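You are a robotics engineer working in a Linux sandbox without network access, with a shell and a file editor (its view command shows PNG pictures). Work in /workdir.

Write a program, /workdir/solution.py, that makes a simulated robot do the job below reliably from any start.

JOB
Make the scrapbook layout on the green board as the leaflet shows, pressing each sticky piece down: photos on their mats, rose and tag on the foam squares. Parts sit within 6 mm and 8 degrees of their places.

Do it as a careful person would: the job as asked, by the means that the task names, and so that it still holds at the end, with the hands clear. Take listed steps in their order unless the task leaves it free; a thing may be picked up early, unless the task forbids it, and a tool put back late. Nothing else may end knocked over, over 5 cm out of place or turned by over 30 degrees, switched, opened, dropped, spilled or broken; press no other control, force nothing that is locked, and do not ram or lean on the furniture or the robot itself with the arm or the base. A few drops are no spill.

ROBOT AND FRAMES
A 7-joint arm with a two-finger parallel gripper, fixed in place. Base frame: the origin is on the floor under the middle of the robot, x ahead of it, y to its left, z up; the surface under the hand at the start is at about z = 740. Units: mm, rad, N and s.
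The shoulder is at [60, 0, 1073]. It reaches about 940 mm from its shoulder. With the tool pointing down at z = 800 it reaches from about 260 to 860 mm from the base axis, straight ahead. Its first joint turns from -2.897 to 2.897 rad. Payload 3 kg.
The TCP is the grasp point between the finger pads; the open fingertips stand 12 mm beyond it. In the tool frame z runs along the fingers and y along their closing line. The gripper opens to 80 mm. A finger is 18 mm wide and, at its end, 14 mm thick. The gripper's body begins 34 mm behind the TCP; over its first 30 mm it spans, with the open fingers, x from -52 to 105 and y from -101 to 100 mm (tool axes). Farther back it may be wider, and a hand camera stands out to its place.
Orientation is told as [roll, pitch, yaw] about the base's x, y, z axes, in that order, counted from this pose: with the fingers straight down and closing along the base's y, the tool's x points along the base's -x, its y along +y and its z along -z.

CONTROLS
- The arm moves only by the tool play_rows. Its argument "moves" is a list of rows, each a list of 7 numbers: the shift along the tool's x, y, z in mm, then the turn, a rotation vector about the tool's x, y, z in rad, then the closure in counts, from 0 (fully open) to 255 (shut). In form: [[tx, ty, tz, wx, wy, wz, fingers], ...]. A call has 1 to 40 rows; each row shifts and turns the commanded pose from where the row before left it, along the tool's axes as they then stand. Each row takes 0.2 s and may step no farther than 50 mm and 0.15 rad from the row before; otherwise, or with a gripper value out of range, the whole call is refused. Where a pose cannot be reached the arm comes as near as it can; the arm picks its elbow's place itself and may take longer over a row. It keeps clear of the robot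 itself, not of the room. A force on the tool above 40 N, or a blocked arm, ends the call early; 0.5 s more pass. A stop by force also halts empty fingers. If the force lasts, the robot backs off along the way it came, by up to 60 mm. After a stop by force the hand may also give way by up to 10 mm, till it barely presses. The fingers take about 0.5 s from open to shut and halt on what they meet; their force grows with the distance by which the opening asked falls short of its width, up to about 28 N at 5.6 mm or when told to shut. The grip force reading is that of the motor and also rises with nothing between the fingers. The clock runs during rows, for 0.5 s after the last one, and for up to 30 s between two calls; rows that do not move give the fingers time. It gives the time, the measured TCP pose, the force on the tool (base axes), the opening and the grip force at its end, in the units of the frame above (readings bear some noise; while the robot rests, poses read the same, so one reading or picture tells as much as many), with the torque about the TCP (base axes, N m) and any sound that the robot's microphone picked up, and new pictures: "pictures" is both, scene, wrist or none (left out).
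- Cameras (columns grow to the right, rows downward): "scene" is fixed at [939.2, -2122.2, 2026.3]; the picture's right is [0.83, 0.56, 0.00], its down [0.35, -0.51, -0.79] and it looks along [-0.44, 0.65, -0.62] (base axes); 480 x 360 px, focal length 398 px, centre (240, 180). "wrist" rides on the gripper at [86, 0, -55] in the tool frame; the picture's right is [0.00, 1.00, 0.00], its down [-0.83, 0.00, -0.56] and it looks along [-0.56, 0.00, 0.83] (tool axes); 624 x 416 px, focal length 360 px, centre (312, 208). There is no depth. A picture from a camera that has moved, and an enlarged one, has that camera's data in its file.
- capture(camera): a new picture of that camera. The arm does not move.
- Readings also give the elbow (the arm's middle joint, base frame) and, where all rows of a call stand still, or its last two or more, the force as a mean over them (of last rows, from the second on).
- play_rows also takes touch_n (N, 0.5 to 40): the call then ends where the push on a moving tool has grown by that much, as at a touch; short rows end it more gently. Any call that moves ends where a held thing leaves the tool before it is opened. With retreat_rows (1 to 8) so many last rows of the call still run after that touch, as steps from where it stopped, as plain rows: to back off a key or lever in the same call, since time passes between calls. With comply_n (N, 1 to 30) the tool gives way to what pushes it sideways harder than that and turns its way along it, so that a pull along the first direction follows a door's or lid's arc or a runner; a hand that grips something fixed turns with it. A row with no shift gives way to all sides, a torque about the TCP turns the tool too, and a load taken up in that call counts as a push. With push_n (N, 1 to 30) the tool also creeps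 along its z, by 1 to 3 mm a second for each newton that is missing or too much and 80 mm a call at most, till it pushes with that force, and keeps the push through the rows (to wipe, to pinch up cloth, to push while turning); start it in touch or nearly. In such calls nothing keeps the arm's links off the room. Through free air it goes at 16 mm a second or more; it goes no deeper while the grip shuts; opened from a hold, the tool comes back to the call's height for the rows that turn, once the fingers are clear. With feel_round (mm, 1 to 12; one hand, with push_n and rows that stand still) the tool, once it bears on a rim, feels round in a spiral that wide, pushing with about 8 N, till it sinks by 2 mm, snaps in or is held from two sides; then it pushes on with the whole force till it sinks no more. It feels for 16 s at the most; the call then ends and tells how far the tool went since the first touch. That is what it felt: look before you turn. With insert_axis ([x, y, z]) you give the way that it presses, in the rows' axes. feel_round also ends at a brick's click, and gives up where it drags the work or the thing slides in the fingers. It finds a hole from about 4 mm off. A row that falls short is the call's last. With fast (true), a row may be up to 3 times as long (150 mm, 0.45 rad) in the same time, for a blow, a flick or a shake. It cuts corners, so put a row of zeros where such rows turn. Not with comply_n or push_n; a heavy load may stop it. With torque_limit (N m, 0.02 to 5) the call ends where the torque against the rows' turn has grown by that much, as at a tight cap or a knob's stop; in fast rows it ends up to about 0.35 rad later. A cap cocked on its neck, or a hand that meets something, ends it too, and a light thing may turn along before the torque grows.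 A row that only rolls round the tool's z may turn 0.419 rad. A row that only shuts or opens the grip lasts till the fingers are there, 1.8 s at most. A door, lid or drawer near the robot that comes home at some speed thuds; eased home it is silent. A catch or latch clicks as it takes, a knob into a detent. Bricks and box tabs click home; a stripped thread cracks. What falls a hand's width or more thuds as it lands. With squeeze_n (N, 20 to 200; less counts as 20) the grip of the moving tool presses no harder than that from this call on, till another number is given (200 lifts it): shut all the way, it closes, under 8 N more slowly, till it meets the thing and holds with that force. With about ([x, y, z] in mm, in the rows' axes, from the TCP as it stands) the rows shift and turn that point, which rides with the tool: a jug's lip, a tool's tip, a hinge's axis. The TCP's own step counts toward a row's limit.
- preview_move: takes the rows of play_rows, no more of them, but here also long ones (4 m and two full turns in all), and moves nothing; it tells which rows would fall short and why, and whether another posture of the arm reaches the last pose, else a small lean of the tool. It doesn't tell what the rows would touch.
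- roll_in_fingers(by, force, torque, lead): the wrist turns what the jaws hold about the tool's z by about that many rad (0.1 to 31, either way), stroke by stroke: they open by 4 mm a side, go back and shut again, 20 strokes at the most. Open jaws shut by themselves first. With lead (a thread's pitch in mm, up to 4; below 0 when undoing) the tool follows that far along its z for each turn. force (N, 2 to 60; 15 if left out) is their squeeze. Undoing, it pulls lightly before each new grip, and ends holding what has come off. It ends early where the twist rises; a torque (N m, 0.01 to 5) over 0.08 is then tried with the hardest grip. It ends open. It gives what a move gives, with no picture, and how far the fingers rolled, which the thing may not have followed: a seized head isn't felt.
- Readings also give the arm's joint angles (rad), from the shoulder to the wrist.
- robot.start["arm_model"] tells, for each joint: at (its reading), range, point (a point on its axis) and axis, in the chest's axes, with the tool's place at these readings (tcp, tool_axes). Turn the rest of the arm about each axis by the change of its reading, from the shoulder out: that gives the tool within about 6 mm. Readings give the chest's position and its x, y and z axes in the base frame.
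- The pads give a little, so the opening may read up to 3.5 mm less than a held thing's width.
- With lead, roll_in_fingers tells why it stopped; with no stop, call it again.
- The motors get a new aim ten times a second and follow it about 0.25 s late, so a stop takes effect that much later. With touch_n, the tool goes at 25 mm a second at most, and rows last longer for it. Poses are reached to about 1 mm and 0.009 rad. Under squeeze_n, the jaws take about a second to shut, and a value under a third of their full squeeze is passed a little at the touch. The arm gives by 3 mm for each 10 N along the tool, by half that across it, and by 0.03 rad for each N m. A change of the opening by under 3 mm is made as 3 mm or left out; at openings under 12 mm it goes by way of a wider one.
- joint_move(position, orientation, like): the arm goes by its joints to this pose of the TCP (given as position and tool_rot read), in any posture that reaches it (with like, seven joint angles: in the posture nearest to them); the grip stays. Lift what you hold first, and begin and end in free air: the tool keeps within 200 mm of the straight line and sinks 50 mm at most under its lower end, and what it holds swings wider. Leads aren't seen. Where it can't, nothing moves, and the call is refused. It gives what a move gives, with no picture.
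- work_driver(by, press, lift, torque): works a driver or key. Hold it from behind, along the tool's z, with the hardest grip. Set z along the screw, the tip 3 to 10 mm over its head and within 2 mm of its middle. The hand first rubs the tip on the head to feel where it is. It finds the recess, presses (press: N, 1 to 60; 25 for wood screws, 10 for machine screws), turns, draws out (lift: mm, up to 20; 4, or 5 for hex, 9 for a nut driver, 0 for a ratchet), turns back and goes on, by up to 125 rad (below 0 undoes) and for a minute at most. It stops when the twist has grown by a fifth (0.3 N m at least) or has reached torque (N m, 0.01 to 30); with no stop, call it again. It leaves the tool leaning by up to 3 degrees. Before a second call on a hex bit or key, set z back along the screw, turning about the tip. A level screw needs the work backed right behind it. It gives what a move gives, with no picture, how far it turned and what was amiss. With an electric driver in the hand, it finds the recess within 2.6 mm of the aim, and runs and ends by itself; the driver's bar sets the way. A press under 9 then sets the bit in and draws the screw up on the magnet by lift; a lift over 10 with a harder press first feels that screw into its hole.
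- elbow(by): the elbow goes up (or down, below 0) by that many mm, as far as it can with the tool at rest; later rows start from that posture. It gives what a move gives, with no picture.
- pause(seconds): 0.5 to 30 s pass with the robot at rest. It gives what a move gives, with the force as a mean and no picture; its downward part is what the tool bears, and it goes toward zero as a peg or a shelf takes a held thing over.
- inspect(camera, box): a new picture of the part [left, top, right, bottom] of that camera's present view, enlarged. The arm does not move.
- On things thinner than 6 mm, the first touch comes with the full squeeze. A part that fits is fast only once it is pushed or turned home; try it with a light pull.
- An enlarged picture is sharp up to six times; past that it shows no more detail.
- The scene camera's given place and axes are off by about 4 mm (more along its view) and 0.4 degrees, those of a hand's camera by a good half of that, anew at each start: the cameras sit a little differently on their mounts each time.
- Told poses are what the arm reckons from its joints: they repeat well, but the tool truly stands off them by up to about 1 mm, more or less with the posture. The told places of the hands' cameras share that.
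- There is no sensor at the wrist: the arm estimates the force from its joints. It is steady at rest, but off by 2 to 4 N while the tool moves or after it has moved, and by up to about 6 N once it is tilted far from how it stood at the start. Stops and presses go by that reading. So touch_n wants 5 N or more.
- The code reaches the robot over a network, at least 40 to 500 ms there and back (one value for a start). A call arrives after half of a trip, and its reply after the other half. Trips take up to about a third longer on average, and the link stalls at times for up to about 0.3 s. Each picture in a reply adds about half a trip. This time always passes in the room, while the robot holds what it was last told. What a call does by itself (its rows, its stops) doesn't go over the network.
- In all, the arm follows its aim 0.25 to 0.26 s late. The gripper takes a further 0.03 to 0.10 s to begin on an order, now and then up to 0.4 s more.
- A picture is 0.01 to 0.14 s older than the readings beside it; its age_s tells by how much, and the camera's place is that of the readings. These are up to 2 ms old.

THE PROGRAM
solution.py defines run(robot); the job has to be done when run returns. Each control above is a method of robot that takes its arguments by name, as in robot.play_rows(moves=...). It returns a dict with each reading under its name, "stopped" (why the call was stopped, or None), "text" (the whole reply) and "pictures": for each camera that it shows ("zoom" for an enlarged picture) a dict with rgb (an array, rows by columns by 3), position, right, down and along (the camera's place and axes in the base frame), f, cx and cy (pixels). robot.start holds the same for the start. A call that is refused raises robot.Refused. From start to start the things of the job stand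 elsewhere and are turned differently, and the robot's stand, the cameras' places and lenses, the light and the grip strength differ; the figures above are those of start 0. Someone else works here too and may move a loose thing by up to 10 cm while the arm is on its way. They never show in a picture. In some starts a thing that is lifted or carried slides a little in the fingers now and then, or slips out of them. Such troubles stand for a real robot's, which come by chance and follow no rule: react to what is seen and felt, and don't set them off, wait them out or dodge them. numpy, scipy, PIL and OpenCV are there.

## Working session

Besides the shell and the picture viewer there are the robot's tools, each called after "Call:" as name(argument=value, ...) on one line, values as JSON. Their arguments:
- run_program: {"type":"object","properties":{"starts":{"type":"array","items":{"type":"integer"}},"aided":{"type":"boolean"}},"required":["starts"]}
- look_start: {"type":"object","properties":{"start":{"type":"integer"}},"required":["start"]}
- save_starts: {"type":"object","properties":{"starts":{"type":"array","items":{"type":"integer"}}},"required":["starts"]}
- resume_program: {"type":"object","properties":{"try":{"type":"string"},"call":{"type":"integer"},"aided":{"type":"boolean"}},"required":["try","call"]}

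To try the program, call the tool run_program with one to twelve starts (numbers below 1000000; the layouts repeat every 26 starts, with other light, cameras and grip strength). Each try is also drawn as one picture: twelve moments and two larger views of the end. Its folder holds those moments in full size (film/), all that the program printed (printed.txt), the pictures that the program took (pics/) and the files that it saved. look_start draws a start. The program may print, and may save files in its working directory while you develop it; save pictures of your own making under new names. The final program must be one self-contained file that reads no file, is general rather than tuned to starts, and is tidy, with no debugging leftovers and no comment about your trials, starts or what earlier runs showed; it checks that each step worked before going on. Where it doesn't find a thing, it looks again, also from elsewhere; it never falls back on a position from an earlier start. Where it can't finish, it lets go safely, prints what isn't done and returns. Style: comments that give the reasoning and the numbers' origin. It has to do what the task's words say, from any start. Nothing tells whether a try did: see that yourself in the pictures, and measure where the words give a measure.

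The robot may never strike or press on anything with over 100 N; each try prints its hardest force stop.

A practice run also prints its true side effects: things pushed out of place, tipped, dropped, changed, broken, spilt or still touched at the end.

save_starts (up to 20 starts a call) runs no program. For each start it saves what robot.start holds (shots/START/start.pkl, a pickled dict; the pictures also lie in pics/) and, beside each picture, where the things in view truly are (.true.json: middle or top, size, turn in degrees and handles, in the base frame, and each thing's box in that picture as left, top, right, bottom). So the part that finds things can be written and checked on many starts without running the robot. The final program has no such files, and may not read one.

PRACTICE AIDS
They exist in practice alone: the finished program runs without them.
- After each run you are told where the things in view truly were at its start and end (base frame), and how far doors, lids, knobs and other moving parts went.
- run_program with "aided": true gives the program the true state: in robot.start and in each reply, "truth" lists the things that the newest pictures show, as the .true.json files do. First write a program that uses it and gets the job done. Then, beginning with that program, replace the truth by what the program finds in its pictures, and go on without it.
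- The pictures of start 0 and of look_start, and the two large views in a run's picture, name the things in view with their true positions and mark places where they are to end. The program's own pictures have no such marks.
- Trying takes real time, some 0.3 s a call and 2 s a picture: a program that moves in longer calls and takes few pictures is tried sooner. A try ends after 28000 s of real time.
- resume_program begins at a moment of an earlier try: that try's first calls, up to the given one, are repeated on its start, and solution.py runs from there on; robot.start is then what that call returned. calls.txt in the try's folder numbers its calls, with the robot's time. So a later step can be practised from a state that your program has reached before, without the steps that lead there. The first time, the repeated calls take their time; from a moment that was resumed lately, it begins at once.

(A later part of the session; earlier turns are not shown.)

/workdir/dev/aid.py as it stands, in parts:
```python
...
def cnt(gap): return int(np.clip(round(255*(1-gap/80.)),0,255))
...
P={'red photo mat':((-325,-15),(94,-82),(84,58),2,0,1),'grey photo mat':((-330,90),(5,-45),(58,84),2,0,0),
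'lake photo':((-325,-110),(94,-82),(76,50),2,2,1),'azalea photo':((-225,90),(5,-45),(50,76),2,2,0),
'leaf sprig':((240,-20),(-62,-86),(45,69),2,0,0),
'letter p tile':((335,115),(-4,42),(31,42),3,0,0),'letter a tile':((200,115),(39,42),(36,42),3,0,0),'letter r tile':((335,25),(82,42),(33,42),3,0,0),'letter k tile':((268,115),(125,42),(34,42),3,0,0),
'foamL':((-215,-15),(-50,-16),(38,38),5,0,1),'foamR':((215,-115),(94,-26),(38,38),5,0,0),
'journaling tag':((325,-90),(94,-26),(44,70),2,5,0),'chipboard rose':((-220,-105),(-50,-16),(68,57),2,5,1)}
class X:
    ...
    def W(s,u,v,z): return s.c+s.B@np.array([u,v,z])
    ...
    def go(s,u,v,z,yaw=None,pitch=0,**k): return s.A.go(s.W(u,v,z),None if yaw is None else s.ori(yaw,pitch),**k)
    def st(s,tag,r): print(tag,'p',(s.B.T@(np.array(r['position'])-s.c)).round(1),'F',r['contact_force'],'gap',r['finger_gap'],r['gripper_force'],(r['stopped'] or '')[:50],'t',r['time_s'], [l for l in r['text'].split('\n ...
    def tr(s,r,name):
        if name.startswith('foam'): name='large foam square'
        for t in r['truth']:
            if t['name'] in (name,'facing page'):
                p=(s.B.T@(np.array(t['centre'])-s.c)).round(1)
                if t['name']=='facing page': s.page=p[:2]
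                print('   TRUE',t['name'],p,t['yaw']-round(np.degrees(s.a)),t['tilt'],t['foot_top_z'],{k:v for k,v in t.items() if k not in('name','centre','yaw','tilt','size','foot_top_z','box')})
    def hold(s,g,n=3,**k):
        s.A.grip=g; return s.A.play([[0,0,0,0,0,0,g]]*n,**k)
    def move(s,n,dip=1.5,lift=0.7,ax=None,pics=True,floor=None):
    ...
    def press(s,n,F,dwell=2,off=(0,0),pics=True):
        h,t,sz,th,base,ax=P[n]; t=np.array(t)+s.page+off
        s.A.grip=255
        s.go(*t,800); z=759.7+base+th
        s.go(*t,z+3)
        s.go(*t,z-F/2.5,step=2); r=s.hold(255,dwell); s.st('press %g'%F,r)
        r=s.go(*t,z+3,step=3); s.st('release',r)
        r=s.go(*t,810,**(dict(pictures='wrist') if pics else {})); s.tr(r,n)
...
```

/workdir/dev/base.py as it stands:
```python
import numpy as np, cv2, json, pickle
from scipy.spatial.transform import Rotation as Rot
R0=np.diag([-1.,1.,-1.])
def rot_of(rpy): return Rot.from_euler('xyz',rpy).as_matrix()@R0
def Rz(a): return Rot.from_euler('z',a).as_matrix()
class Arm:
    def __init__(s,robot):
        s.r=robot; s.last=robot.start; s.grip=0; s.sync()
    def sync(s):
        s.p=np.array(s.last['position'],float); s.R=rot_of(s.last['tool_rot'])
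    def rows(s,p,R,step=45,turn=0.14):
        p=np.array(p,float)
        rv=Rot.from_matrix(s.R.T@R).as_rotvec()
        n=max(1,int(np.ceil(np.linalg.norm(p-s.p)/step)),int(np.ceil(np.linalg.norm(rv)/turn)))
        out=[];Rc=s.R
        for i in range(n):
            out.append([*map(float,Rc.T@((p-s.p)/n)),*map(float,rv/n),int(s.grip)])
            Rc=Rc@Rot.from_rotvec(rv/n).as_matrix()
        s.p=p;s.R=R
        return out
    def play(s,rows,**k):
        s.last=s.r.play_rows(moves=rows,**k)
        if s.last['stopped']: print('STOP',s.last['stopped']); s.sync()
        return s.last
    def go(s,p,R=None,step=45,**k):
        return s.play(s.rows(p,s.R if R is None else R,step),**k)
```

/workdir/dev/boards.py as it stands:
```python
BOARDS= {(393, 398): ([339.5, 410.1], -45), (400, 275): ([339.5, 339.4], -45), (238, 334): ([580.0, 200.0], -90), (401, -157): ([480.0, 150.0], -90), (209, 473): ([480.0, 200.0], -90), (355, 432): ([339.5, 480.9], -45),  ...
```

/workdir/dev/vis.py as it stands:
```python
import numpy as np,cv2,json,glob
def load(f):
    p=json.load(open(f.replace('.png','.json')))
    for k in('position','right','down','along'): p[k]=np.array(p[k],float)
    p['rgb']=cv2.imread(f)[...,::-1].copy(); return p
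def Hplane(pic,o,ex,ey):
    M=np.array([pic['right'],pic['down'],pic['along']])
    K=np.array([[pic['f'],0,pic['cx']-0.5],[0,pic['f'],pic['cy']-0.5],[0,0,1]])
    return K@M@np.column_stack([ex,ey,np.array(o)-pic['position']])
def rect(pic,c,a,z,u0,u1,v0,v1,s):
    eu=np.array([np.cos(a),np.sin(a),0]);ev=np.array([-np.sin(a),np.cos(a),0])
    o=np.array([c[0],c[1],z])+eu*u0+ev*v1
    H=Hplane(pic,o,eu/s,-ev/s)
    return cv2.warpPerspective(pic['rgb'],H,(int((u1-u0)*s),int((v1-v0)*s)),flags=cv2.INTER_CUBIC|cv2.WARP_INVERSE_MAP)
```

View /workdir/pics/a.png

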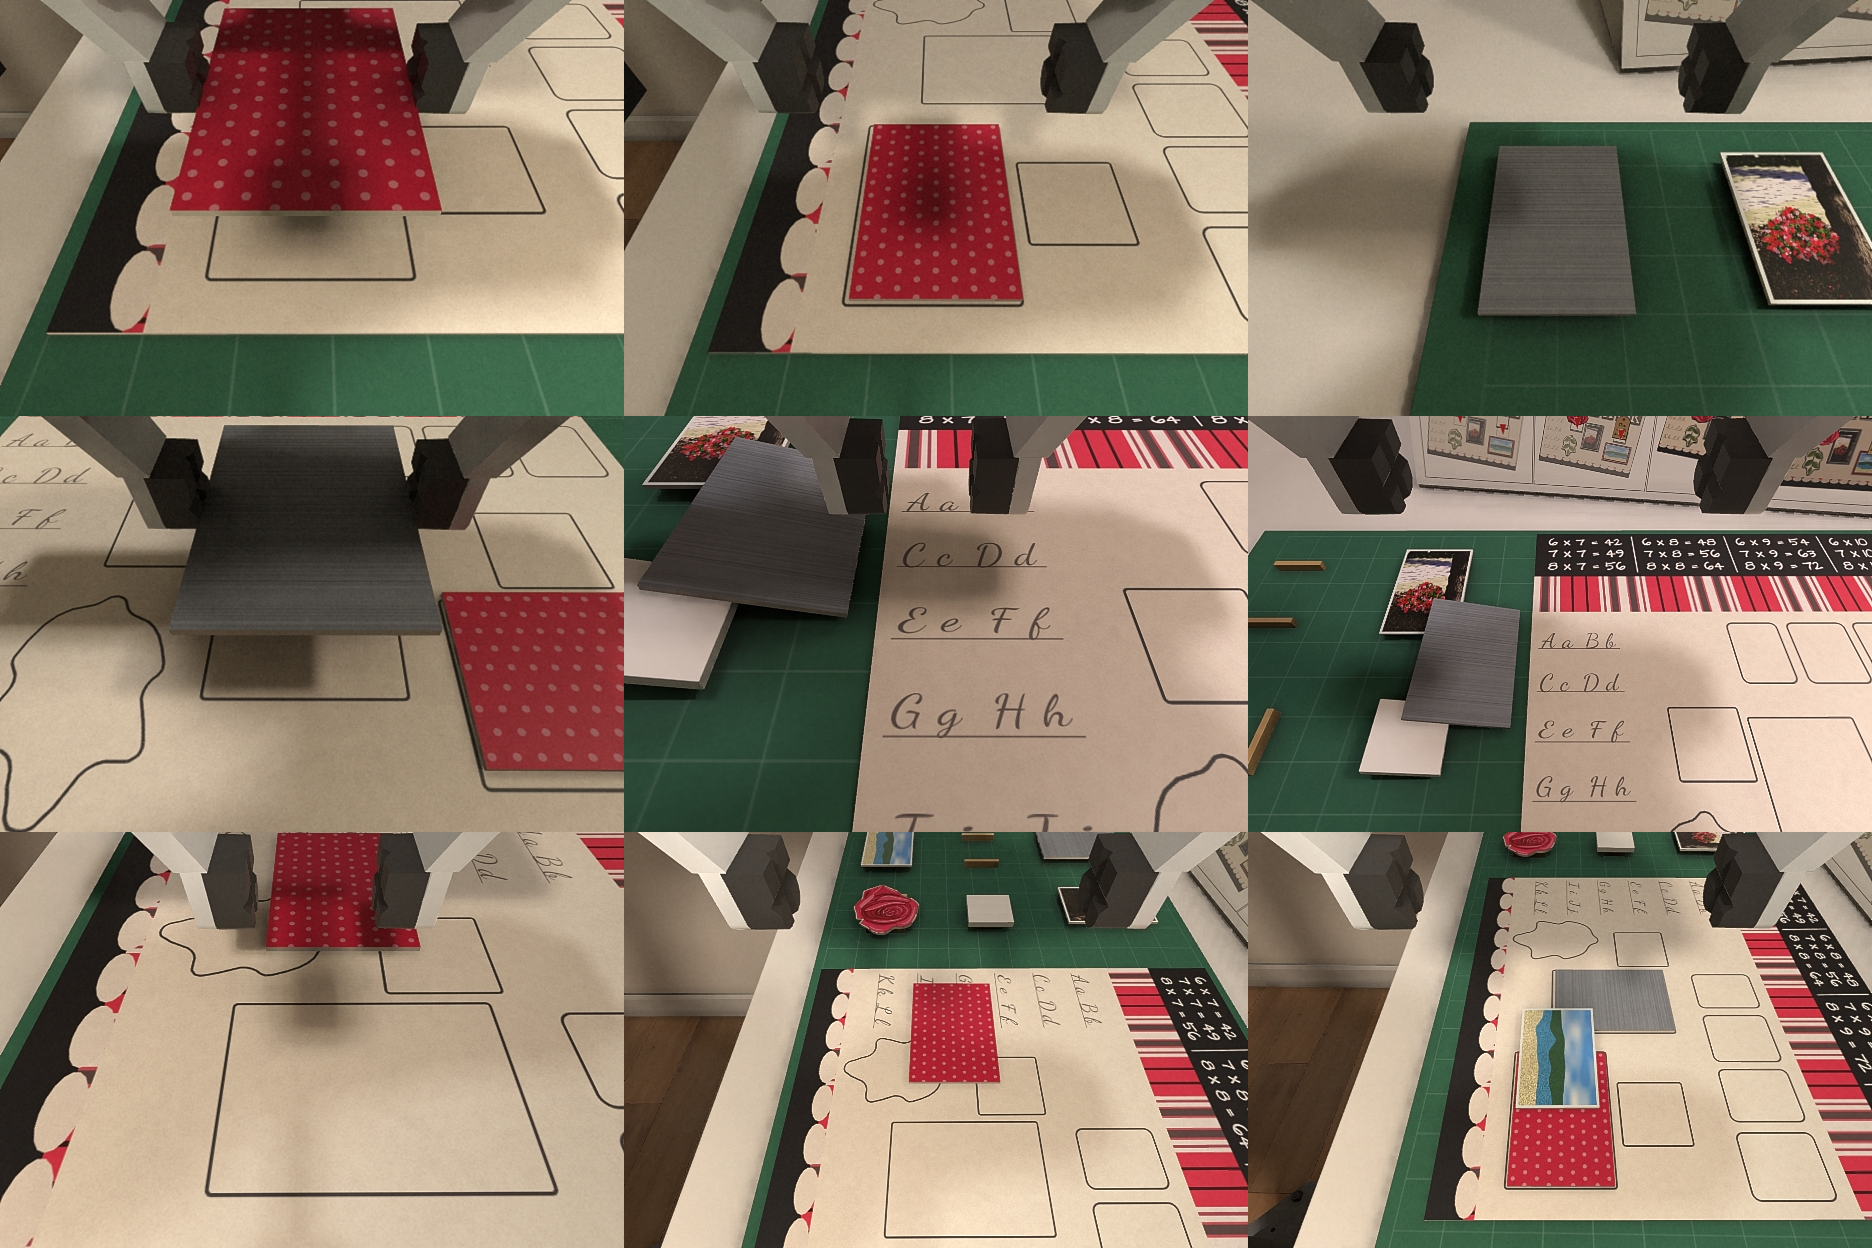

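```bash
cd /workdir; cat dev/base.py dev/aid.py > solution.py; cat >> solution.py <<'E'
def run(robot):
    x=X(robot,(339.4,410.1),-45); A=x.A
    x.st=lambda tag,r: print(tag,(x.B.T@(np.array(r['position'])-x.c)).round(1),r['contact_force'],r['finger_gap'],(r['stopped'] or '')[:30]) if tag[:3] in('pre','lif','gri') else None
    n='grey photo mat'
    x.move(n,pics=False)
    for F,dw in ((0,0),(3,2),(8,2),(15,5),(30,15)):
        if F: x.press(n,F,dw,pics=False)
        A.grip=cnt(68); t=np.array(P[n][1])+x.page
        x.go(*t,800); x.go(*t,763); r=x.go(*t,760.0)
        r=x.go(*t,760.0-(r['position'][2]-760.1))
        r=x.hold(255,squeeze_n=200); x.st('grip',r)
        for z in (764,785):
            r=x.go(*t,z,step=3,pictures='wrist'); x.st('lift',r); x.tr(r,n)
        x.go(*t,760.4,step=3); x.hold(cnt(68)); x.go(*t,800)
E
```

```text
(no output)
```

Call:
run_program(starts=[0], aided=true)

```text
start 0: the program ran to its end; ended at 108 s after 83 calls; force stops 0; side effects: none; picture: runs/010_start0/film.png
truly, at the start (base frame, mm): grey photo mat middle [170.0, 707.0, 754.0], turned -45.0 degrees; azalea photo middle [244.0, 633.0, 754.0], turned -45.0 degrees; red photo mat middle [99.0, 629.0, 754.0], turned -45.0 degrees; lake photo middle [32.0, 562.0, 754.0], turned -45.0 degrees; large foam square middle [410.0, 177.0, 755.0], turned -45.0 degrees; journaling tag middle [506.0, 117.0, 754.0], turned -45.0 degrees; leaf sprig middle [495.0, 226.0, 754.0], turned -45.0 degrees; letter p tile middle [658.0, 255.0, 754.0], turned -45.0 degrees; letter a tile middle [562.0, 350.0, 754.0], turned -45.0 degrees; letter r tile middle [594.0, 191.0, 754.0], turned -45.0 degrees; letter k tile middle [610.0, 302.0, 754.0], turned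 -45.0 degrees; facing page middle [339.0, 410.0, 747.0], turned -45.0 degrees; green project board middle [339.0, 410.0, 746.0], turned -45.0 degrees; scrapbook layout leaflet middle [567.0, 632.0, 873.0], turned -51.0 degrees
truly, at the end (base frame, mm): grey photo mat middle [308.0, 380.0, 748.0], turned -45.0 degrees; red photo mat middle [99.0, 629.0, 754.0], turned -45.0 degrees; lake photo middle [32.0, 562.0, 754.0], turned -45.0 degrees; journaling tag middle [506.0, 117.0, 754.0], turned -45.0 degrees; leaf sprig middle [495.0, 226.0, 754.0], turned -45.0 degrees; facing page middle [337.0, 415.0, 747.0], turned -45.0 degrees; green project board middle [339.0, 410.0, 746.0], turned -45.0 degrees; scrapbook layout leaflet middle [567.0, 632.0, 873.0], turned -51.0 degrees
56.8 
   TRUE grey photo mat [  4.7 -44.9 774. ] 0.0 0 [773.0, 775.0] {}
   TRUE facing page [ -0.2  -0.4 747. ] 0.0 0 [746.0, 747.0] {}
press 3 [  5.1 -45.5 761.6] [-2.1, 0.2, 2.4] 0.0 
   TRUE grey photo mat [  4.7 -44.9 748. ] 0.0 0 [747.0, 749.0] {}
   TRUE facing page [ -0.2  -0.4 747. ] 0.0 0 [746.0, 747.0] {}
grip [  4.9 -45.9 759.9] [-1.5, 0.2, 0.0] 56.8 
lift [  4.9 -46.2 764.3] [-1.0, -1.6, -2.5] 56.8 
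   TRUE grey photo mat [  4.7 -44.9 753. ] 0.0 0 [752.0, 754.0] {}
   TRUE facing page [ -0.2  -0.4 751. ] 0.0 0 [750.0, 752.0] {}
lift [  4.8 -45.5 785.9] [-2.1, 0.5, -2.7] 56.8 
   TRUE grey photo mat [  4.7 -44.9 774. ] 0.0 0 [773.0, 776.0] {}
   TRUE facing page [  0.5   0.4 773. ] 0.0 0 [772.0, 774.0] {}
press 8 [  5.7 -45.  761.5] [-2.1, -0.8, 5.8] 0.0 
   TRUE grey photo mat [  4.7 -44.9 748. ] 0.0 0 [747.0, 749.0] {}
   TRUE facing page [ -0.2  -0.4 747. ] 0.0 0 [746.0, 747.0] {}
grip [  4.7 -45.9 761.4] [-0.7, -0.4, 2.8] 0.0 
lift [  4.6 -46.2 765. ] [-0.5, 0.2, -0.8] 0.0 
   TRUE grey photo mat [ -0.9 -44.9 748. ] 0.0 0 [747.0, 749.0] {}
   TRUE facing page [ -5.2   0.4 747. ] 0.0 0 [746.0, 747.0] {}
lift [  4.6 -46.  786. ] [-0.5, 0.1, -1.5] 0.0 
   TRUE grey photo mat [ -0.9 -44.9 748. ] 0.0 0 [747.0, 749.0] {}
   TRUE facing page [ -5.2   0.4 747. ] 0.0 0 [746.0, 747.0] {}
press 15 [ -0.7 -44.5 761.4] [-3.6, -2.5, 13.6] 0.0 
   TRUE grey photo mat [ -1.6 -44.2 748. ] 0.0 0 [747.0, 749.0] {}
   TRUE facing page [ -5.9   1.1 747. ] 0.0 0 [746.0, 747.0] {}
grip [ -1.  -44.1 759.6] [-1.5, 0.4, 0.7] 56.8 
lift [ -0.8 -44.4 764.7] [-1.6, 0.1, -2.6] 56.8 
   TRUE grey photo mat [ -0.9 -44.9 754. ] 0.0 0 [752.0, 755.0] {}
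   TRUE facing page [ -5.2   0.4 752. ] 0.0 0 [751.0, 753.0] {}
lift [ -1.  -44.1 785.7] [-1.2, 0.6, -3.0] 56.8 
   TRUE grey photo mat [ -1.6 -44.2 775. ] 0.0 0 [774.0, 776.0] {}
   TRUE facing page [ -5.9   1.1 773. ] 0.0 0 [772.0, 774.0] {}
press 30 [ -0.7 -43.3 761.1] [-4.4, -4.7, 28.5] 0.0 
   TRUE grey photo mat [ -0.9 -43.5 748. ] 0.0 0 [747.0, 749.0] {}
   TRUE facing page [ -5.2   1.8 747. ] 0.0 0 [746.0, 747.0] {}
grip [  0.2 -43.6 759.9] [-1.9, 0.8, 0.7] 56.8 
lift [  0.3 -44.  764.1] [-1.9, -0.3, -1.5] 56.8 
   TRUE grey photo mat [  0.5 -43.5 752. ] 0.0 0 [751.0, 753.0] {}
   TRUE facing page [ -4.5   1.1 751. ] 0.0 0 [749.0, 752.0] {}
lift [ -0.2 -43.1 786. ] [-1.8, 0.2, -1.6] 56.8 
   TRUE grey photo mat [ -0.2 -42.8 774. ] 0.0 0 [773.0, 775.0] {}
   TRUE facing page [ -4.5   2.5 772. ] 0.0 0 [771.0, 773.0] {}
```

```bash
cd /workdir; R=$(ls -d runs/*|tail -1); head -22 $R/printed.txt | cut -c1-110
```

```text
   TRUE grey photo mat [  5.4 -45.6 781. ] 0.0 0 [780.0, 782.0] {}
   TRUE facing page [ -0.2  -0.4 747. ] 0.0 0 [746.0, 747.0] {}
   TRUE grey photo mat [  4.7 -44.9 748. ] 0.0 0 [747.0, 749.0] {}
   TRUE facing page [ -0.2  -0.4 747. ] 0.0 0 [746.0, 747.0] {}
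grip [  4.5 -46.2 760.2] [-1.1, 1.3, 0.4] 56.8 
lift [  4.5 -45.9 764.2] [-2.6, -0.5, -1.5] 56.8 
   TRUE grey photo mat [  4.7 -44.9 753. ] 0.0 0 [752.0, 754.0] {}
   TRUE facing page [ -0.2  -0.4 747. ] 0.0 0 [746.0, 747.0] {}
lift [  4.9 -45.2 785.3] [-1.8, 0.2, -0.2] 56.8 
   TRUE grey photo mat [  4.7 -44.9 774. ] 0.0 0 [773.0, 775.0] {}
   TRUE facing page [ -0.2  -0.4 747. ] 0.0 0 [746.0, 747.0] {}
press 3 [  5.1 -45.5 761.6] [-2.1, 0.2, 2.4] 0.0 
   TRUE grey photo mat [  4.7 -44.9 748. ] 0.0 0 [747.0, 749.0] {}
   TRUE facing page [ -0.2  -0.4 747. ] 0.0 0 [746.0, 747.0] {}
grip [  4.9 -45.9 759.9] [-1.5, 0.2, 0.0] 56.8 
lift [  4.9 -46.2 764.3] [-1.0, -1.6, -2.5] 56.8 
   TRUE grey photo mat [  4.7 -44.9 753. ] 0.0 0 [752.0, 754.0] {}
   TRUE facing page [ -0.2  -0.4 751. ] 0.0 0 [750.0, 752.0] {}
lift [  4.8 -45.5 785.9] [-2.1, 0.5, -2.7] 56.8 
   TRUE grey photo mat [  4.7 -44.9 774. ] 0.0 0 [773.0, 776.0] {}
   TRUE facing page [  0.5   0.4 773. ] 0.0 0 [772.0, 774.0] {}
press 8 [  5.7 -45.  761.5] [-2.1, -0.8, 5.8] 0.0 
```

```bash
cd /workdir
cat dev/base.py dev/aid.py dev/boards.py > solution.py; cat >> solution.py <<'E'
def run(robot):
    p=np.array(robot.start['position'][:2])
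    c,a=BOARDS[min(BOARDS,key=lambda k:np.linalg.norm(p-k))]
    x=X(robot,c,a); A=x.A; DATA=[]
    known={}
    for n in P: known[n]=np.array([*P[n][0],753+P[n][3]/2,0,0.])
    known['facing page']=np.array([0,0,747,0,0.]); known['green project board']=np.array([0,0,746,0,0.])
    def upd(r,quiet=None):
        for t in r['truth']:
            if 'yaw' not in t: continue
            q=np.array([*(x.B.T@(np.array(t['centre'])-x.c)),(t['yaw']-a+180)%360-180,t['tilt']]); n=t['name']
            if n=='large foam square':
                n=min(('foamL','foamR'),key=lambda k:np.linalg.norm(known[k][:2]-q[:2]) if k!=quiet else min(np.linalg.norm(known[k][:2]-q[:2]),np.linalg.norm(P[k][1]-q[:2])))
            if n in known and n!=quiet and np.abs(q-known[n]).max()>2.9: print('  MOVED',n,known[n],'->',q,'t',r['time_s'])
            known[n]=q
    def go(*aa,quiet=None,tag=None,**k):
        if tag: k['pictures']='wrist'
        r=x.go(*aa,**k)
        if tag:
            upd(r,quiet); pic=dict(r['pictures']['wrist']); pic['png']=cv2.imencode('.png',pic.pop('rgb'))[1]
            DATA.append(dict(tag=tag,pic=pic,truth=r['truth'],position=r['position'],tool_rot=r['tool_rot'],gap=r['finger_gap'],known={k:v.copy() for k,v in known.items()},board=(c,a)))
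        if r['stopped']:
            if 'touch_n' not in k: x.st('   at',r)
        else: A.p=A.p+0.6*(np.array(r['position'])-A.p)
        return r
    try:
      for u in (-230,0,230): go(u,-70,1030,0,0.3,tag=('survey',u))
      go(20,-20,900,0,0,tag=('cal',0)); go(20,-20,900,np.pi/2,0,tag=('cal',1))
      for n in P:
        h,t,sz,th,base,ax=P[n]; w=sz[ax]
        for attempt in range(4):
            A.grip=cnt(w+12)
            q=known[n].copy()
            pitch=-0.17 if np.linalg.norm(x.W(*q[:2],0)[:2]-[60,0])>785 else 0
            yaw=ax*np.pi/2
            go(*q[:2],830,yaw+np.radians(q[3]),pitch,tag=('pick',n))
            if np.linalg.norm(q[:2]-known[n][:2])>2.5: continue
            bottom=q[2]-th/2
            z=max(bottom+12.2-(2 if th<5 else 0),759.9)+9*abs(pitch)
            off=np.array([0,12*pitch])
            go(*(q[:2]+off),z+3); go(*(q[:2]+off),z)
            r=x.hold(255 if th<5 else cnt(32),squeeze_n=200)
            if abs(r['finger_gap']-(w-1 if th<5 else 32))>2: x.st('odd grip '+n,r)
            t0=r['time_s']
            r=go(*q[:2],780,step=10)
            if not r['stopped']:
                pg=known['facing page']; tt=pg[:2]+Rz(np.radians(pg[3]))[:2,:2]@t
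                r=go(*(tt+off),780,yaw+np.radians(pg[3]),pitch,tag=('over',n),quiet=n,step=25)
            if r['stopped'] or r['finger_gap']<10:
                A.grip=0; here=(x.B.T@(A.p-x.c))[:2]
                go(*here,880,tag=('lost',n),quiet=n); print('LOST',n,known[n],'after',round(r['time_s']-t0,1),'s from',q[:2],'hand',here)
                go(*known[n][:2],840,0,0,tag=('lost',n),quiet=n); go(*known[n][:2],840,np.pi/2,0,tag=('lost',n),quiet=n)
                if known[n][4]>3 or abs(known[n][3])>40:
                    print('give up',n); break
                continue
            e=known[n]
            if np.linalg.norm(e[:2]-tt)>2.5 or abs(e[3]-pg[3])>1.5 or e[4]>1.5 or abs(e[2]-(780-z+q[2]))>2: print('  SLID',n,e,'want',tt,780-z+q[2])
            pg=known['facing page']; t2=pg[:2]+Rz(np.radians(pg[3]))[:2,:2]@t
            tt=tt+(t2-e[:2])
            floor=3 if n[:8] in('letter a','letter r','letter k') else 3.5 if base==5 else base
            go(*(tt+off),763.5+floor+9*abs(pitch)); go(*(tt+off),760.6+floor+9*abs(pitch))
            x.hold(cnt(w+6))
            go(*t2,820,yaw,0,tag=('set',n),quiet=n)
            err=known[n][:2]-t2
            if np.linalg.norm(err)>2.5 or abs(known[n][3]-pg[3])>2: print(n,'placed',err,known[n][2:])
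            x.page=pg[:2]; A.grip=255
            zz=759.7+base+th
            go(*t2,zz+20); x.hold(255,3)
            go(*t2,zz+3); go(*t2,zz-4,step=2); go(*t2,zz+25,step=8)
            break
      A.grip=0
      go(0,-70,1030,0,0.3,tag=('end',0))
      print('page',known['facing page'])
    finally:
      pickle.dump(DATA,open('data.pkl','wb'))
E
sed -i "s/if s.last\['stopped'\]: print('STOP',s.last\['stopped'\]); s.sync()/if s.last['stopped']: s.sync()/" solution.py; cp solution.py dev/aided2.py
```

```text
(no output)
```

Call:
run_program(starts=[1,2,6,8,12,25], aided=true)

```text
start 1: the program ran to its end; ended at 343 s after 225 calls; force stops 3, the hardest at 84 N; side effects: none; picture: runs/011_start1/film.png
truly, at the start (base frame, mm): large foam square middle [410.0, 106.0, 755.0], turned -45.0 degrees; journaling tag middle [506.0, 46.0, 754.0], turned -45.0 degrees; leaf sprig middle [495.0, 156.0, 754.0], turned -45.0 degrees; letter p tile middle [658.0, 184.0, 754.0], turned -45.0 degrees; letter a tile middle [562.0, 279.0, 754.0], turned -45.0 degrees; letter r tile middle [594.0, 120.0, 754.0], turned -45.0 degrees; letter k tile middle [610.0, 231.0, 754.0], turned -45.0 degrees; facing page middle [339.0, 339.0, 747.0], turned -45.0 degrees; green project board middle [339.0, 339.0, 746.0], turned -45.0 degrees; scrapbook layout leaflet middle [515.0, 583.0, 873.0], turned -51.0 degrees
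truly, at the end (base frame, mm): grey photo mat middle [311.0, 308.0, 748.0], turned -44.0 degrees; azalea photo middle [311.0, 308.0, 750.0], turned -44.0 degrees; red photo mat middle [349.0, 218.0, 748.0], turned -44.0 degrees; lake photo middle [350.0, 219.0, 750.0], turned -44.0 degrees; chipboard rose middle [290.0, 367.0, 753.0], turned -43.0 degrees; journaling tag middle [387.0, 260.0, 753.0], turned -44.0 degrees; leaf sprig middle [234.0, 324.0, 748.0], turned -45.0 degrees; letter p tile middle [366.0, 376.0, 749.0], turned -44.0 degrees; letter a tile middle [520.0, 301.0, 749.0], turned -45.0 degrees; letter r tile middle [426.0, 317.0, 749.0], turned -44.0 degrees; letter k tile middle [457.0, 287.0, 749.0], turned -43.0 degrees; facing page middle [338.0, 343.0, 747.0], turned -44.0 degrees; green project board middle [336.0, 344.0, 746.0], turned -45.0 degrees; scrapbook layout leaflet middle [515.0, 583.0, 873.0], turned -51.0 degrees
  SLID red photo mat [ 91.9 -84.1 771.    0.    0. ] want [ 93.9 -82.6] 770.8
  SLID lake photo [ 91.9 -82.7 771.    0.    0. ] want [ 93.9 -81.2] 770.8
  MOVED red photo mat [ 94.7 -81.2 748.    0.    0. ] -> [ 98.2 -80.5 748.    0.    0. ] t 117.5
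  MOVED lake photo [ 94.7 -79.8 750.    0.    0. ] -> [ 98.2 -79.1 750.    0.    0. ] t 117.5
leaf sprig placed [ 3.3 -1. ] [748.   0.   0.]
   at p [101.2  70.4 780.5] F [-0.9, 1.1, -0.7] gap 0.0 25.5 stopped in row 5: the held thing left the tool; th t 155.0 []
LOST letter a tile [164.   98.4 748.    0.    3. ] after 2.5 s from [200.  114.6] hand [101.2  70.4]
   at p [164.5  98.6 765.5] F [0.0, -1.4, 0.6] gap 47.9 0.0 stopped in row 2: the force on the tool passed its t 165.5 []
odd grip letter a tile p [165.   98.9 762.8] F [-1.3, -1.1, 5.4] gap 0.0 25.1  t 168.2 []
  MOVED green project board [ -0.1  -0.6 746.    0.    0. ] -> [ -3.6   0.1 746.    0.    0. ] t 171.2
LOST letter a tile [160.4  99.1 748.    0.    3. ] after 3.0 s from [164.   98.4] hand [41.6 42.3]
   at p [160.6  97.8 765.9] F [-0.4, 1.6, 0.9] gap 47.9 0.1 stopped in row 2: the force on the tool passed its t 182.3 []
odd grip letter a tile p [161.  100.1 762.5] F [-0.2, -0.1, 7.8] gap 0.0 26.5  t 185.0 []
LOST letter a tile [158.3  99.8 749.    0.    3. ] after 2.9 s from [160.4  99.1] hand [39.1 42.5]
   at p [157.3  99.5 765.7] F [0.9, 0.0, 1.2] gap 47.5 0.0 stopped in row 2: the force on the tool passed its t 198.8 []
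odd grip letter a tile p [159.8 100.3 762.5] F [-0.1, -0.6, 7.1] gap 0.0 23.9  t 201.4 []
LOST letter a tile [154.8 100.5 749.    0.    3. ] after 3.3 s from [158.3  99.8] hand [37.5 43.2]
  MOVED letter r tile [335.1  24.8 754.    0.    0. ] -> [330.1  26.9 754.    0.    0. ] t 214.1
  SLID letter r tile [ 77.7  44.6 774.    1.    0. ] want [77.6 44.9] 771.3
  MOVED foamL [-215.   -14.8  755.     0.     0. ] -> [-220.7  -14.8  755.     0.     0. ] t 257.5
  MOVED chipboard rose [-220.  -104.6  754.     0.     0. ] -> [-224.9 -105.3  754.     0.     0. ] t 257.5
  MOVED leaf sprig [-58.8 -86.2 748.    0.    0. ] -> [-63.7 -85.5 748.    0.    0. ] t 265.5
  MOVED foamR [ 214.9 -115.2  755.     0.     0. ] -> [ 209.9 -113.1  755.     0.     0. ] t 279.4
page [ -3.6   1.5 747.    1.    0. ]

start 2: the program ran to its end; ended at 301 s after 201 calls; force stops 0; side effects: none; picture: runs/011_start2/film.png
truly, at the start (base frame, mm): grey photo mat middle [670.0, 530.0, 754.0], turned -90.0 degrees; azalea photo middle [670.0, 425.0, 754.0], turned -90.0 degrees; red photo mat middle [565.0, 525.0, 754.0], turned -90.0 degrees; lake photo middle [470.0, 525.0, 754.0], turned -90.0 degrees; large foam square middle [565.0, 415.0, 755.0], turned -90.0 degrees; large foam square middle [465.0, -15.0, 755.0], turned -90.0 degrees; chipboard rose middle [475.0, 420.0, 754.0], turned -90.0 degrees; journaling tag middle [490.0, -125.0, 754.0], turned -90.0 degrees; leaf sprig middle [560.0, -40.0, 754.0], turned -90.0 degrees; letter p tile middle [695.0, -135.0, 754.0], turned -90.0 degrees; letter k tile middle [695.0, -68.0, 754.0], turned -90.0 degrees; facing page middle [580.0, 200.0, 747.0], turned -90.0 degrees; green project board middle [580.0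, 200.0, 746.0], turned -90.0 degrees
truly, at the end (base frame, mm): grey photo mat middle [537.0, 193.0, 748.0], turned -90.0 degrees; azalea photo middle [537.0, 195.0, 750.0], turned -90.0 degrees; red photo mat middle [500.0, 106.0, 748.0], turned -90.0 degrees; lake photo middle [500.0, 105.0, 750.0], turned -90.0 degrees; chipboard rose middle [565.0, 250.0, 753.0], turned -90.0 degrees; journaling tag middle [555.0, 107.0, 753.0], turned -90.0 degrees; leaf sprig middle [495.0, 262.0, 748.0], turned -90.0 degrees; letter p tile middle [622.0, 204.0, 749.0], turned -90.0 degrees; letter a tile middle [623.0, 162.0, 749.0], turned -90.0 degrees; letter r tile middle [624.0, 119.0, 749.0], turned -89.0 degrees; letter k tile middle [624.0, 75.0, 749.0], turned -90.0 degrees; facing page middle [581.0, 200.0, 747.0], turned -90.0 degrees; green project board middle [580.0, 200.0, 746.0], turned -90.0 degrees; scrapbook layout leaflet middle [884.0, 322.0, 873.0], turned -87.0 degrees
page [  0.   1. 747.   0.   0.]

start 6: the program ran to its end; ended at 270 s after 201 calls; force stops 0; side effects: none; picture: runs/011_start6/film.png
truly, at the start (base frame, mm): grey photo mat middle [134.0, 813.0, 754.0], turned -45.0 degrees; azalea photo middle [209.0, 739.0, 754.0], turned -45.0 degrees; red photo mat middle [64.0, 735.0, 754.0], turned -45.0 degrees; large foam square middle [141.0, 658.0, 755.0], turned -45.0 degrees; large foam square middle [375.0, 283.0, 755.0], turned -45.0 degrees; chipboard rose middle [74.0, 598.0, 754.0], turned -45.0 degrees; journaling tag middle [470.0, 223.0, 754.0], turned -45.0 degrees; leaf sprig middle [460.0, 332.0, 754.0], turned -45.0 degrees; letter p tile middle [622.0, 361.0, 754.0], turned -45.0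 degrees; letter a tile middle [527.0, 456.0, 754.0], turned -45.0 degrees; letter r tile middle [559.0, 297.0, 754.0], turned -45.0 degrees; letter k tile middle [575.0, 408.0, 754.0], turned -45.0 degrees; facing page middle [304.0, 516.0, 747.0], turned -45.0 degrees; green project board middle [304.0, 516.0, 746.0], turned -45.0 degrees
truly, at the end (base frame, mm): grey photo mat middle [278.0, 481.0, 748.0], turned -45.0 degrees; azalea photo middle [277.0, 481.0, 750.0], turned -45.0 degrees; red photo mat middle [315.0, 390.0, 748.0], turned -45.0 degrees; lake photo middle [315.0, 390.0, 750.0], turned -45.0 degrees; large foam square middle [140.0, 658.0, 755.0], turned -47.0 degrees; chipboard rose middle [260.0, 539.0, 751.0], turned -45.0 degrees; journaling tag middle [353.0, 432.0, 753.0], turned -45.0 degrees; leaf sprig middle [200.0, 499.0, 748.0], turned -45.0 degrees; letter p tile middle [333.0, 549.0, 749.0], turned -44.0 degrees; letter a tile middle [363.0, 518.0, 749.0], turned -45.0 degrees; letter r tile middle [395.0, 488.0, 749.0], turned -45.0 degrees; letter k tile middle [424.0, 459.0, 749.0], turned -45.0 degrees; facing page middle [306.0, 516.0, 747.0], turned -45.0 degrees; green project board middle [304.0, 516.0, 746.0], turned -45.0 degrees; scrapbook layout leaflet middle [551.0, 741.0, 873.0], turned -40.0 degrees
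  SLID red photo mat [ 91.3 -81.5 772.    0.    0. ] want [ 94.1 -82.2] 770.8
  SLID foamL [-215.6  -15.1  755.     0.     0. ] want [-48.5 -14.8] 770.3
foamL placed [-167.8   -1. ] [755.  -2.   0.]
page [  1.5   1.2 747.    0.    0. ]

start 8: the program ran to its end; ended at 310 s after 201 calls; force stops 0; side effects: none; picture: runs/011_start8/film.png
truly, at the start (base frame, mm): grey photo mat middle [620.0, 480.0, 754.0], turned -90.0 degrees; azalea photo middle [620.0, 375.0, 754.0], turned -90.0 degrees; red photo mat middle [515.0, 475.0, 754.0], turned -90.0 degrees; lake photo middle [420.0, 475.0, 754.0], turned -90.0 degrees; large foam square middle [515.0, 365.0, 755.0], turned -90.0 degrees; large foam square middle [415.0, -65.0, 755.0], turned -90.0 degrees; chipboard rose middle [425.0, 370.0, 754.0], turned -90.0 degrees; journaling tag middle [440.0, -175.0, 754.0], turned -90.0 degrees; leaf sprig middle [510.0, -90.0, 754.0], turned -90.0 degrees; letter p tile middle [645.0, -185.0, 754.0], turned -90.0 degrees; letter a tile middle [645.0, -50.0, 754.0], turned -90.0 degrees; letter r tile middle [555.0, -185.0, 754.0], turned -90.0 degrees; letter k tile middle [645.0, -118.0, 754.0], turned -90.0 degrees
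truly, at the end (base frame, mm): grey photo mat middle [486.0, 143.0, 748.0], turned -90.0 degrees; azalea photo middle [488.0, 144.0, 750.0], turned -90.0 degrees; red photo mat middle [450.0, 54.0, 748.0], turned -90.0 degrees; lake photo middle [451.0, 57.0, 750.0], turned -90.0 degrees; chipboard rose middle [515.0, 199.0, 753.0], turned -90.0 degrees; journaling tag middle [505.0, 55.0, 753.0], turned -90.0 degrees; leaf sprig middle [444.0, 212.0, 748.0], turned -90.0 degrees; letter p tile middle [573.0, 152.0, 749.0], turned -90.0 degrees; letter a tile middle [573.0, 111.0, 749.0], turned -90.0 degrees; letter r tile middle [574.0, 67.0, 749.0], turned -90.0 degrees; letter k tile middle [573.0, 25.0, 749.0], turned -90.0 degrees; facing page middle [531.0, 149.0, 747.0], turned -90.0 degrees; green project board middle [530.0, 150.0, 746.0], turned -90.0 degrees
page [  1.   1. 747.   0.   0.]

start 12: the program ran to its end; ended at 268 s after 201 calls; force stops 0; side effects: none; picture: runs/011_start12/film.png
truly, at the start (base frame, mm): grey photo mat middle [570.0, 430.0, 754.0], turned -90.0 degrees; azalea photo middle [570.0, 325.0, 754.0], turned -90.0 degrees; red photo mat middle [465.0, 425.0, 754.0], turned -90.0 degrees; lake photo middle [370.0, 425.0, 754.0], turned -90.0 degrees; large foam square middle [465.0, 315.0, 755.0], turned -90.0 degrees; chipboard rose middle [375.0, 320.0, 754.0], turned -90.0 degrees; journaling tag middle [390.0, -225.0, 754.0], turned -90.0 degrees; leaf sprig middle [460.0, -140.0, 754.0], turned -90.0 degrees
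truly, at the end (base frame, mm): grey photo mat middle [436.0, 93.0, 748.0], turned -90.0 degrees; azalea photo middle [437.0, 94.0, 750.0], turned -90.0 degrees; red photo mat middle [399.0, 5.0, 748.0], turned -90.0 degrees; lake photo middle [400.0, 4.0, 750.0], turned -90.0 degrees; chipboard rose middle [464.0, 150.0, 753.0], turned -90.0 degrees; journaling tag middle [455.0, 5.0, 753.0], turned -90.0 degrees; leaf sprig middle [395.0, 162.0, 748.0], turned -90.0 degrees; letter p tile middle [522.0, 103.0, 749.0], turned -90.0 degrees; letter a tile middle [522.0, 60.0, 749.0], turned -90.0 degrees; letter r tile middle [523.0, 17.0, 749.0], turned -87.0 degrees; letter k tile middle [523.0, -26.0, 749.0], turned -90.0 degrees; facing page middle [481.0, 99.0, 747.0], turned -90.0 degrees; green project board middle [480.0, 100.0, 746.0], turned -90.0 degrees; scrapbook layout leaflet middle [773.0, 211.0, 873.0], turned -95.0 degrees
  SLID letter r tile [ 83.  43. 749.   3.   1.] want [82. 42.] 771.3
   at p [ 81.7  41.7 778.8] F [1.7, 0.2, 1.9] gap 0.0 20.7 stopped in row 1: the held thing left the tool; th t 161.1 []
letter r tile placed [1. 1.] [749.   3.   0.]
page [  1.   1. 747.   0.   0.]

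start 25: the program ran to its end; ended at 270 s after 201 calls; force stops 0; side effects: none; picture: runs/011_start25/film.png
truly, at the start (base frame, mm): grey photo mat middle [170.0, 707.0, 754.0], turned -45.0 degrees; azalea photo middle [244.0, 633.0, 754.0], turned -45.0 degrees; red photo mat middle [99.0, 629.0, 754.0], turned -45.0 degrees; lake photo middle [32.0, 562.0, 754.0], turned -45.0 degrees; large foam square middle [177.0, 552.0, 755.0], turned -45.0 degrees; chipboard rose middle [110.0, 491.0, 754.0], turned -45.0 degrees; journaling tag middle [506.0, 117.0, 754.0], turned -45.0 degrees; leaf sprig middle [495.0, 226.0, 754.0], turned -45.0 degrees; letter a tile middle [562.0, 350.0, 754.0], turned -45.0 degrees
truly, at the end (base frame, mm): grey photo mat middle [312.0, 374.0, 748.0], turned -45.0 degrees; azalea photo middle [312.0, 375.0, 750.0], turned -45.0 degrees; red photo mat middle [350.0, 286.0, 748.0], turned -45.0 degrees; lake photo middle [350.0, 286.0, 750.0], turned -45.0 degrees; large foam square middle [410.0, 177.0, 755.0], turned -46.0 degrees; chipboard rose middle [293.0, 435.0, 753.0], turned -45.0 degrees; journaling tag middle [388.0, 325.0, 751.0], turned -45.0 degrees; leaf sprig middle [236.0, 394.0, 748.0], turned -45.0 degrees; letter p tile middle [367.0, 443.0, 749.0], turned -45.0 degrees; letter a tile middle [396.0, 414.0, 749.0], turned -45.0 degrees; letter r tile middle [429.0, 383.0, 749.0], turned -45.0 degrees; letter k tile middle [458.0, 354.0, 749.0], turned -45.0 degrees; facing page middle [340.0, 411.0, 747.0], turned -45.0 degrees; green project board middle [339.0, 410.0, 746.0], turned -45.0 degrees; scrapbook layout leaflet middle [571.0, 639.0, 873.0], turned -46.0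 degrees
  SLID foamR [ 214.5 -115.   755.     0.     0. ] want [ 93.6 -25. ] 770.3
foamR placed [121. -90.] [755.   0.   0.]
page [ -0.4   1.  747.    0.    0. ]
```

```bash
cd /workdir
cat >> dev/vis.py <<'E'
import pickle
def data(run):
    D=pickle.load(open(f'runs/{run}/data.pkl','rb'))
    for d in D: d['pic']['rgb']=cv2.imdecode(d['pic']['png'],1)
    return D
E
python3 - <<'E'
import sys; sys.path.insert(0,'dev')
from vis import *
D=data('011_start8')
TH={'l':3,'f':5}
ims=[]
for d in D:
    if d['tag'][0]=='pick':
        n=d['tag'][1]
        if 'mat' in n or n=='foamR': continue
        k=d['known'][n]; c,a=d['board']; a=np.radians(a)
        th=3 if n.startswith('letter') else 5 if n.startswith('foam') else 2
        im=rect(d['pic'],c,a,753+th,k[0]-44,k[0]+44,k[1]-44,k[1]+44,5)
        ims.append(im); cv2.imwrite(f'pics/p_{n.replace(" ","_")}.png',im[...,::-1])
ims+=[ims[0]*0]*2
cv2.imwrite('pics/a.png',np.vstack([np.hstack(ims[i*4:i*4+4]) for i in range(3)])[...,::-1])
d=D[-1];c,a=d['board']
cv2.imwrite('pics/b.png',np.hstack([D[i]['pic']['rgb'][::-1,::-1] for i in (0,1,-1)])[...,::-1])
E
```

```text
Traceback (most recent call last):
  File "<stdin>", line 15, in <module>
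    return _nx.concatenate(arrs, 1, dtype=dtype, casting=casting)
           ~~~~~~~~~~~~~~~^^^^^^^^^^^^^^^^^^^^^^^^^^^^^^^^^^^^^^^
ValueError: all the input array dimensions except for the concatenation axis must match exactly, but along dimension 0, the array at index 0 has size 439 and the array at index 1 has size 440
```

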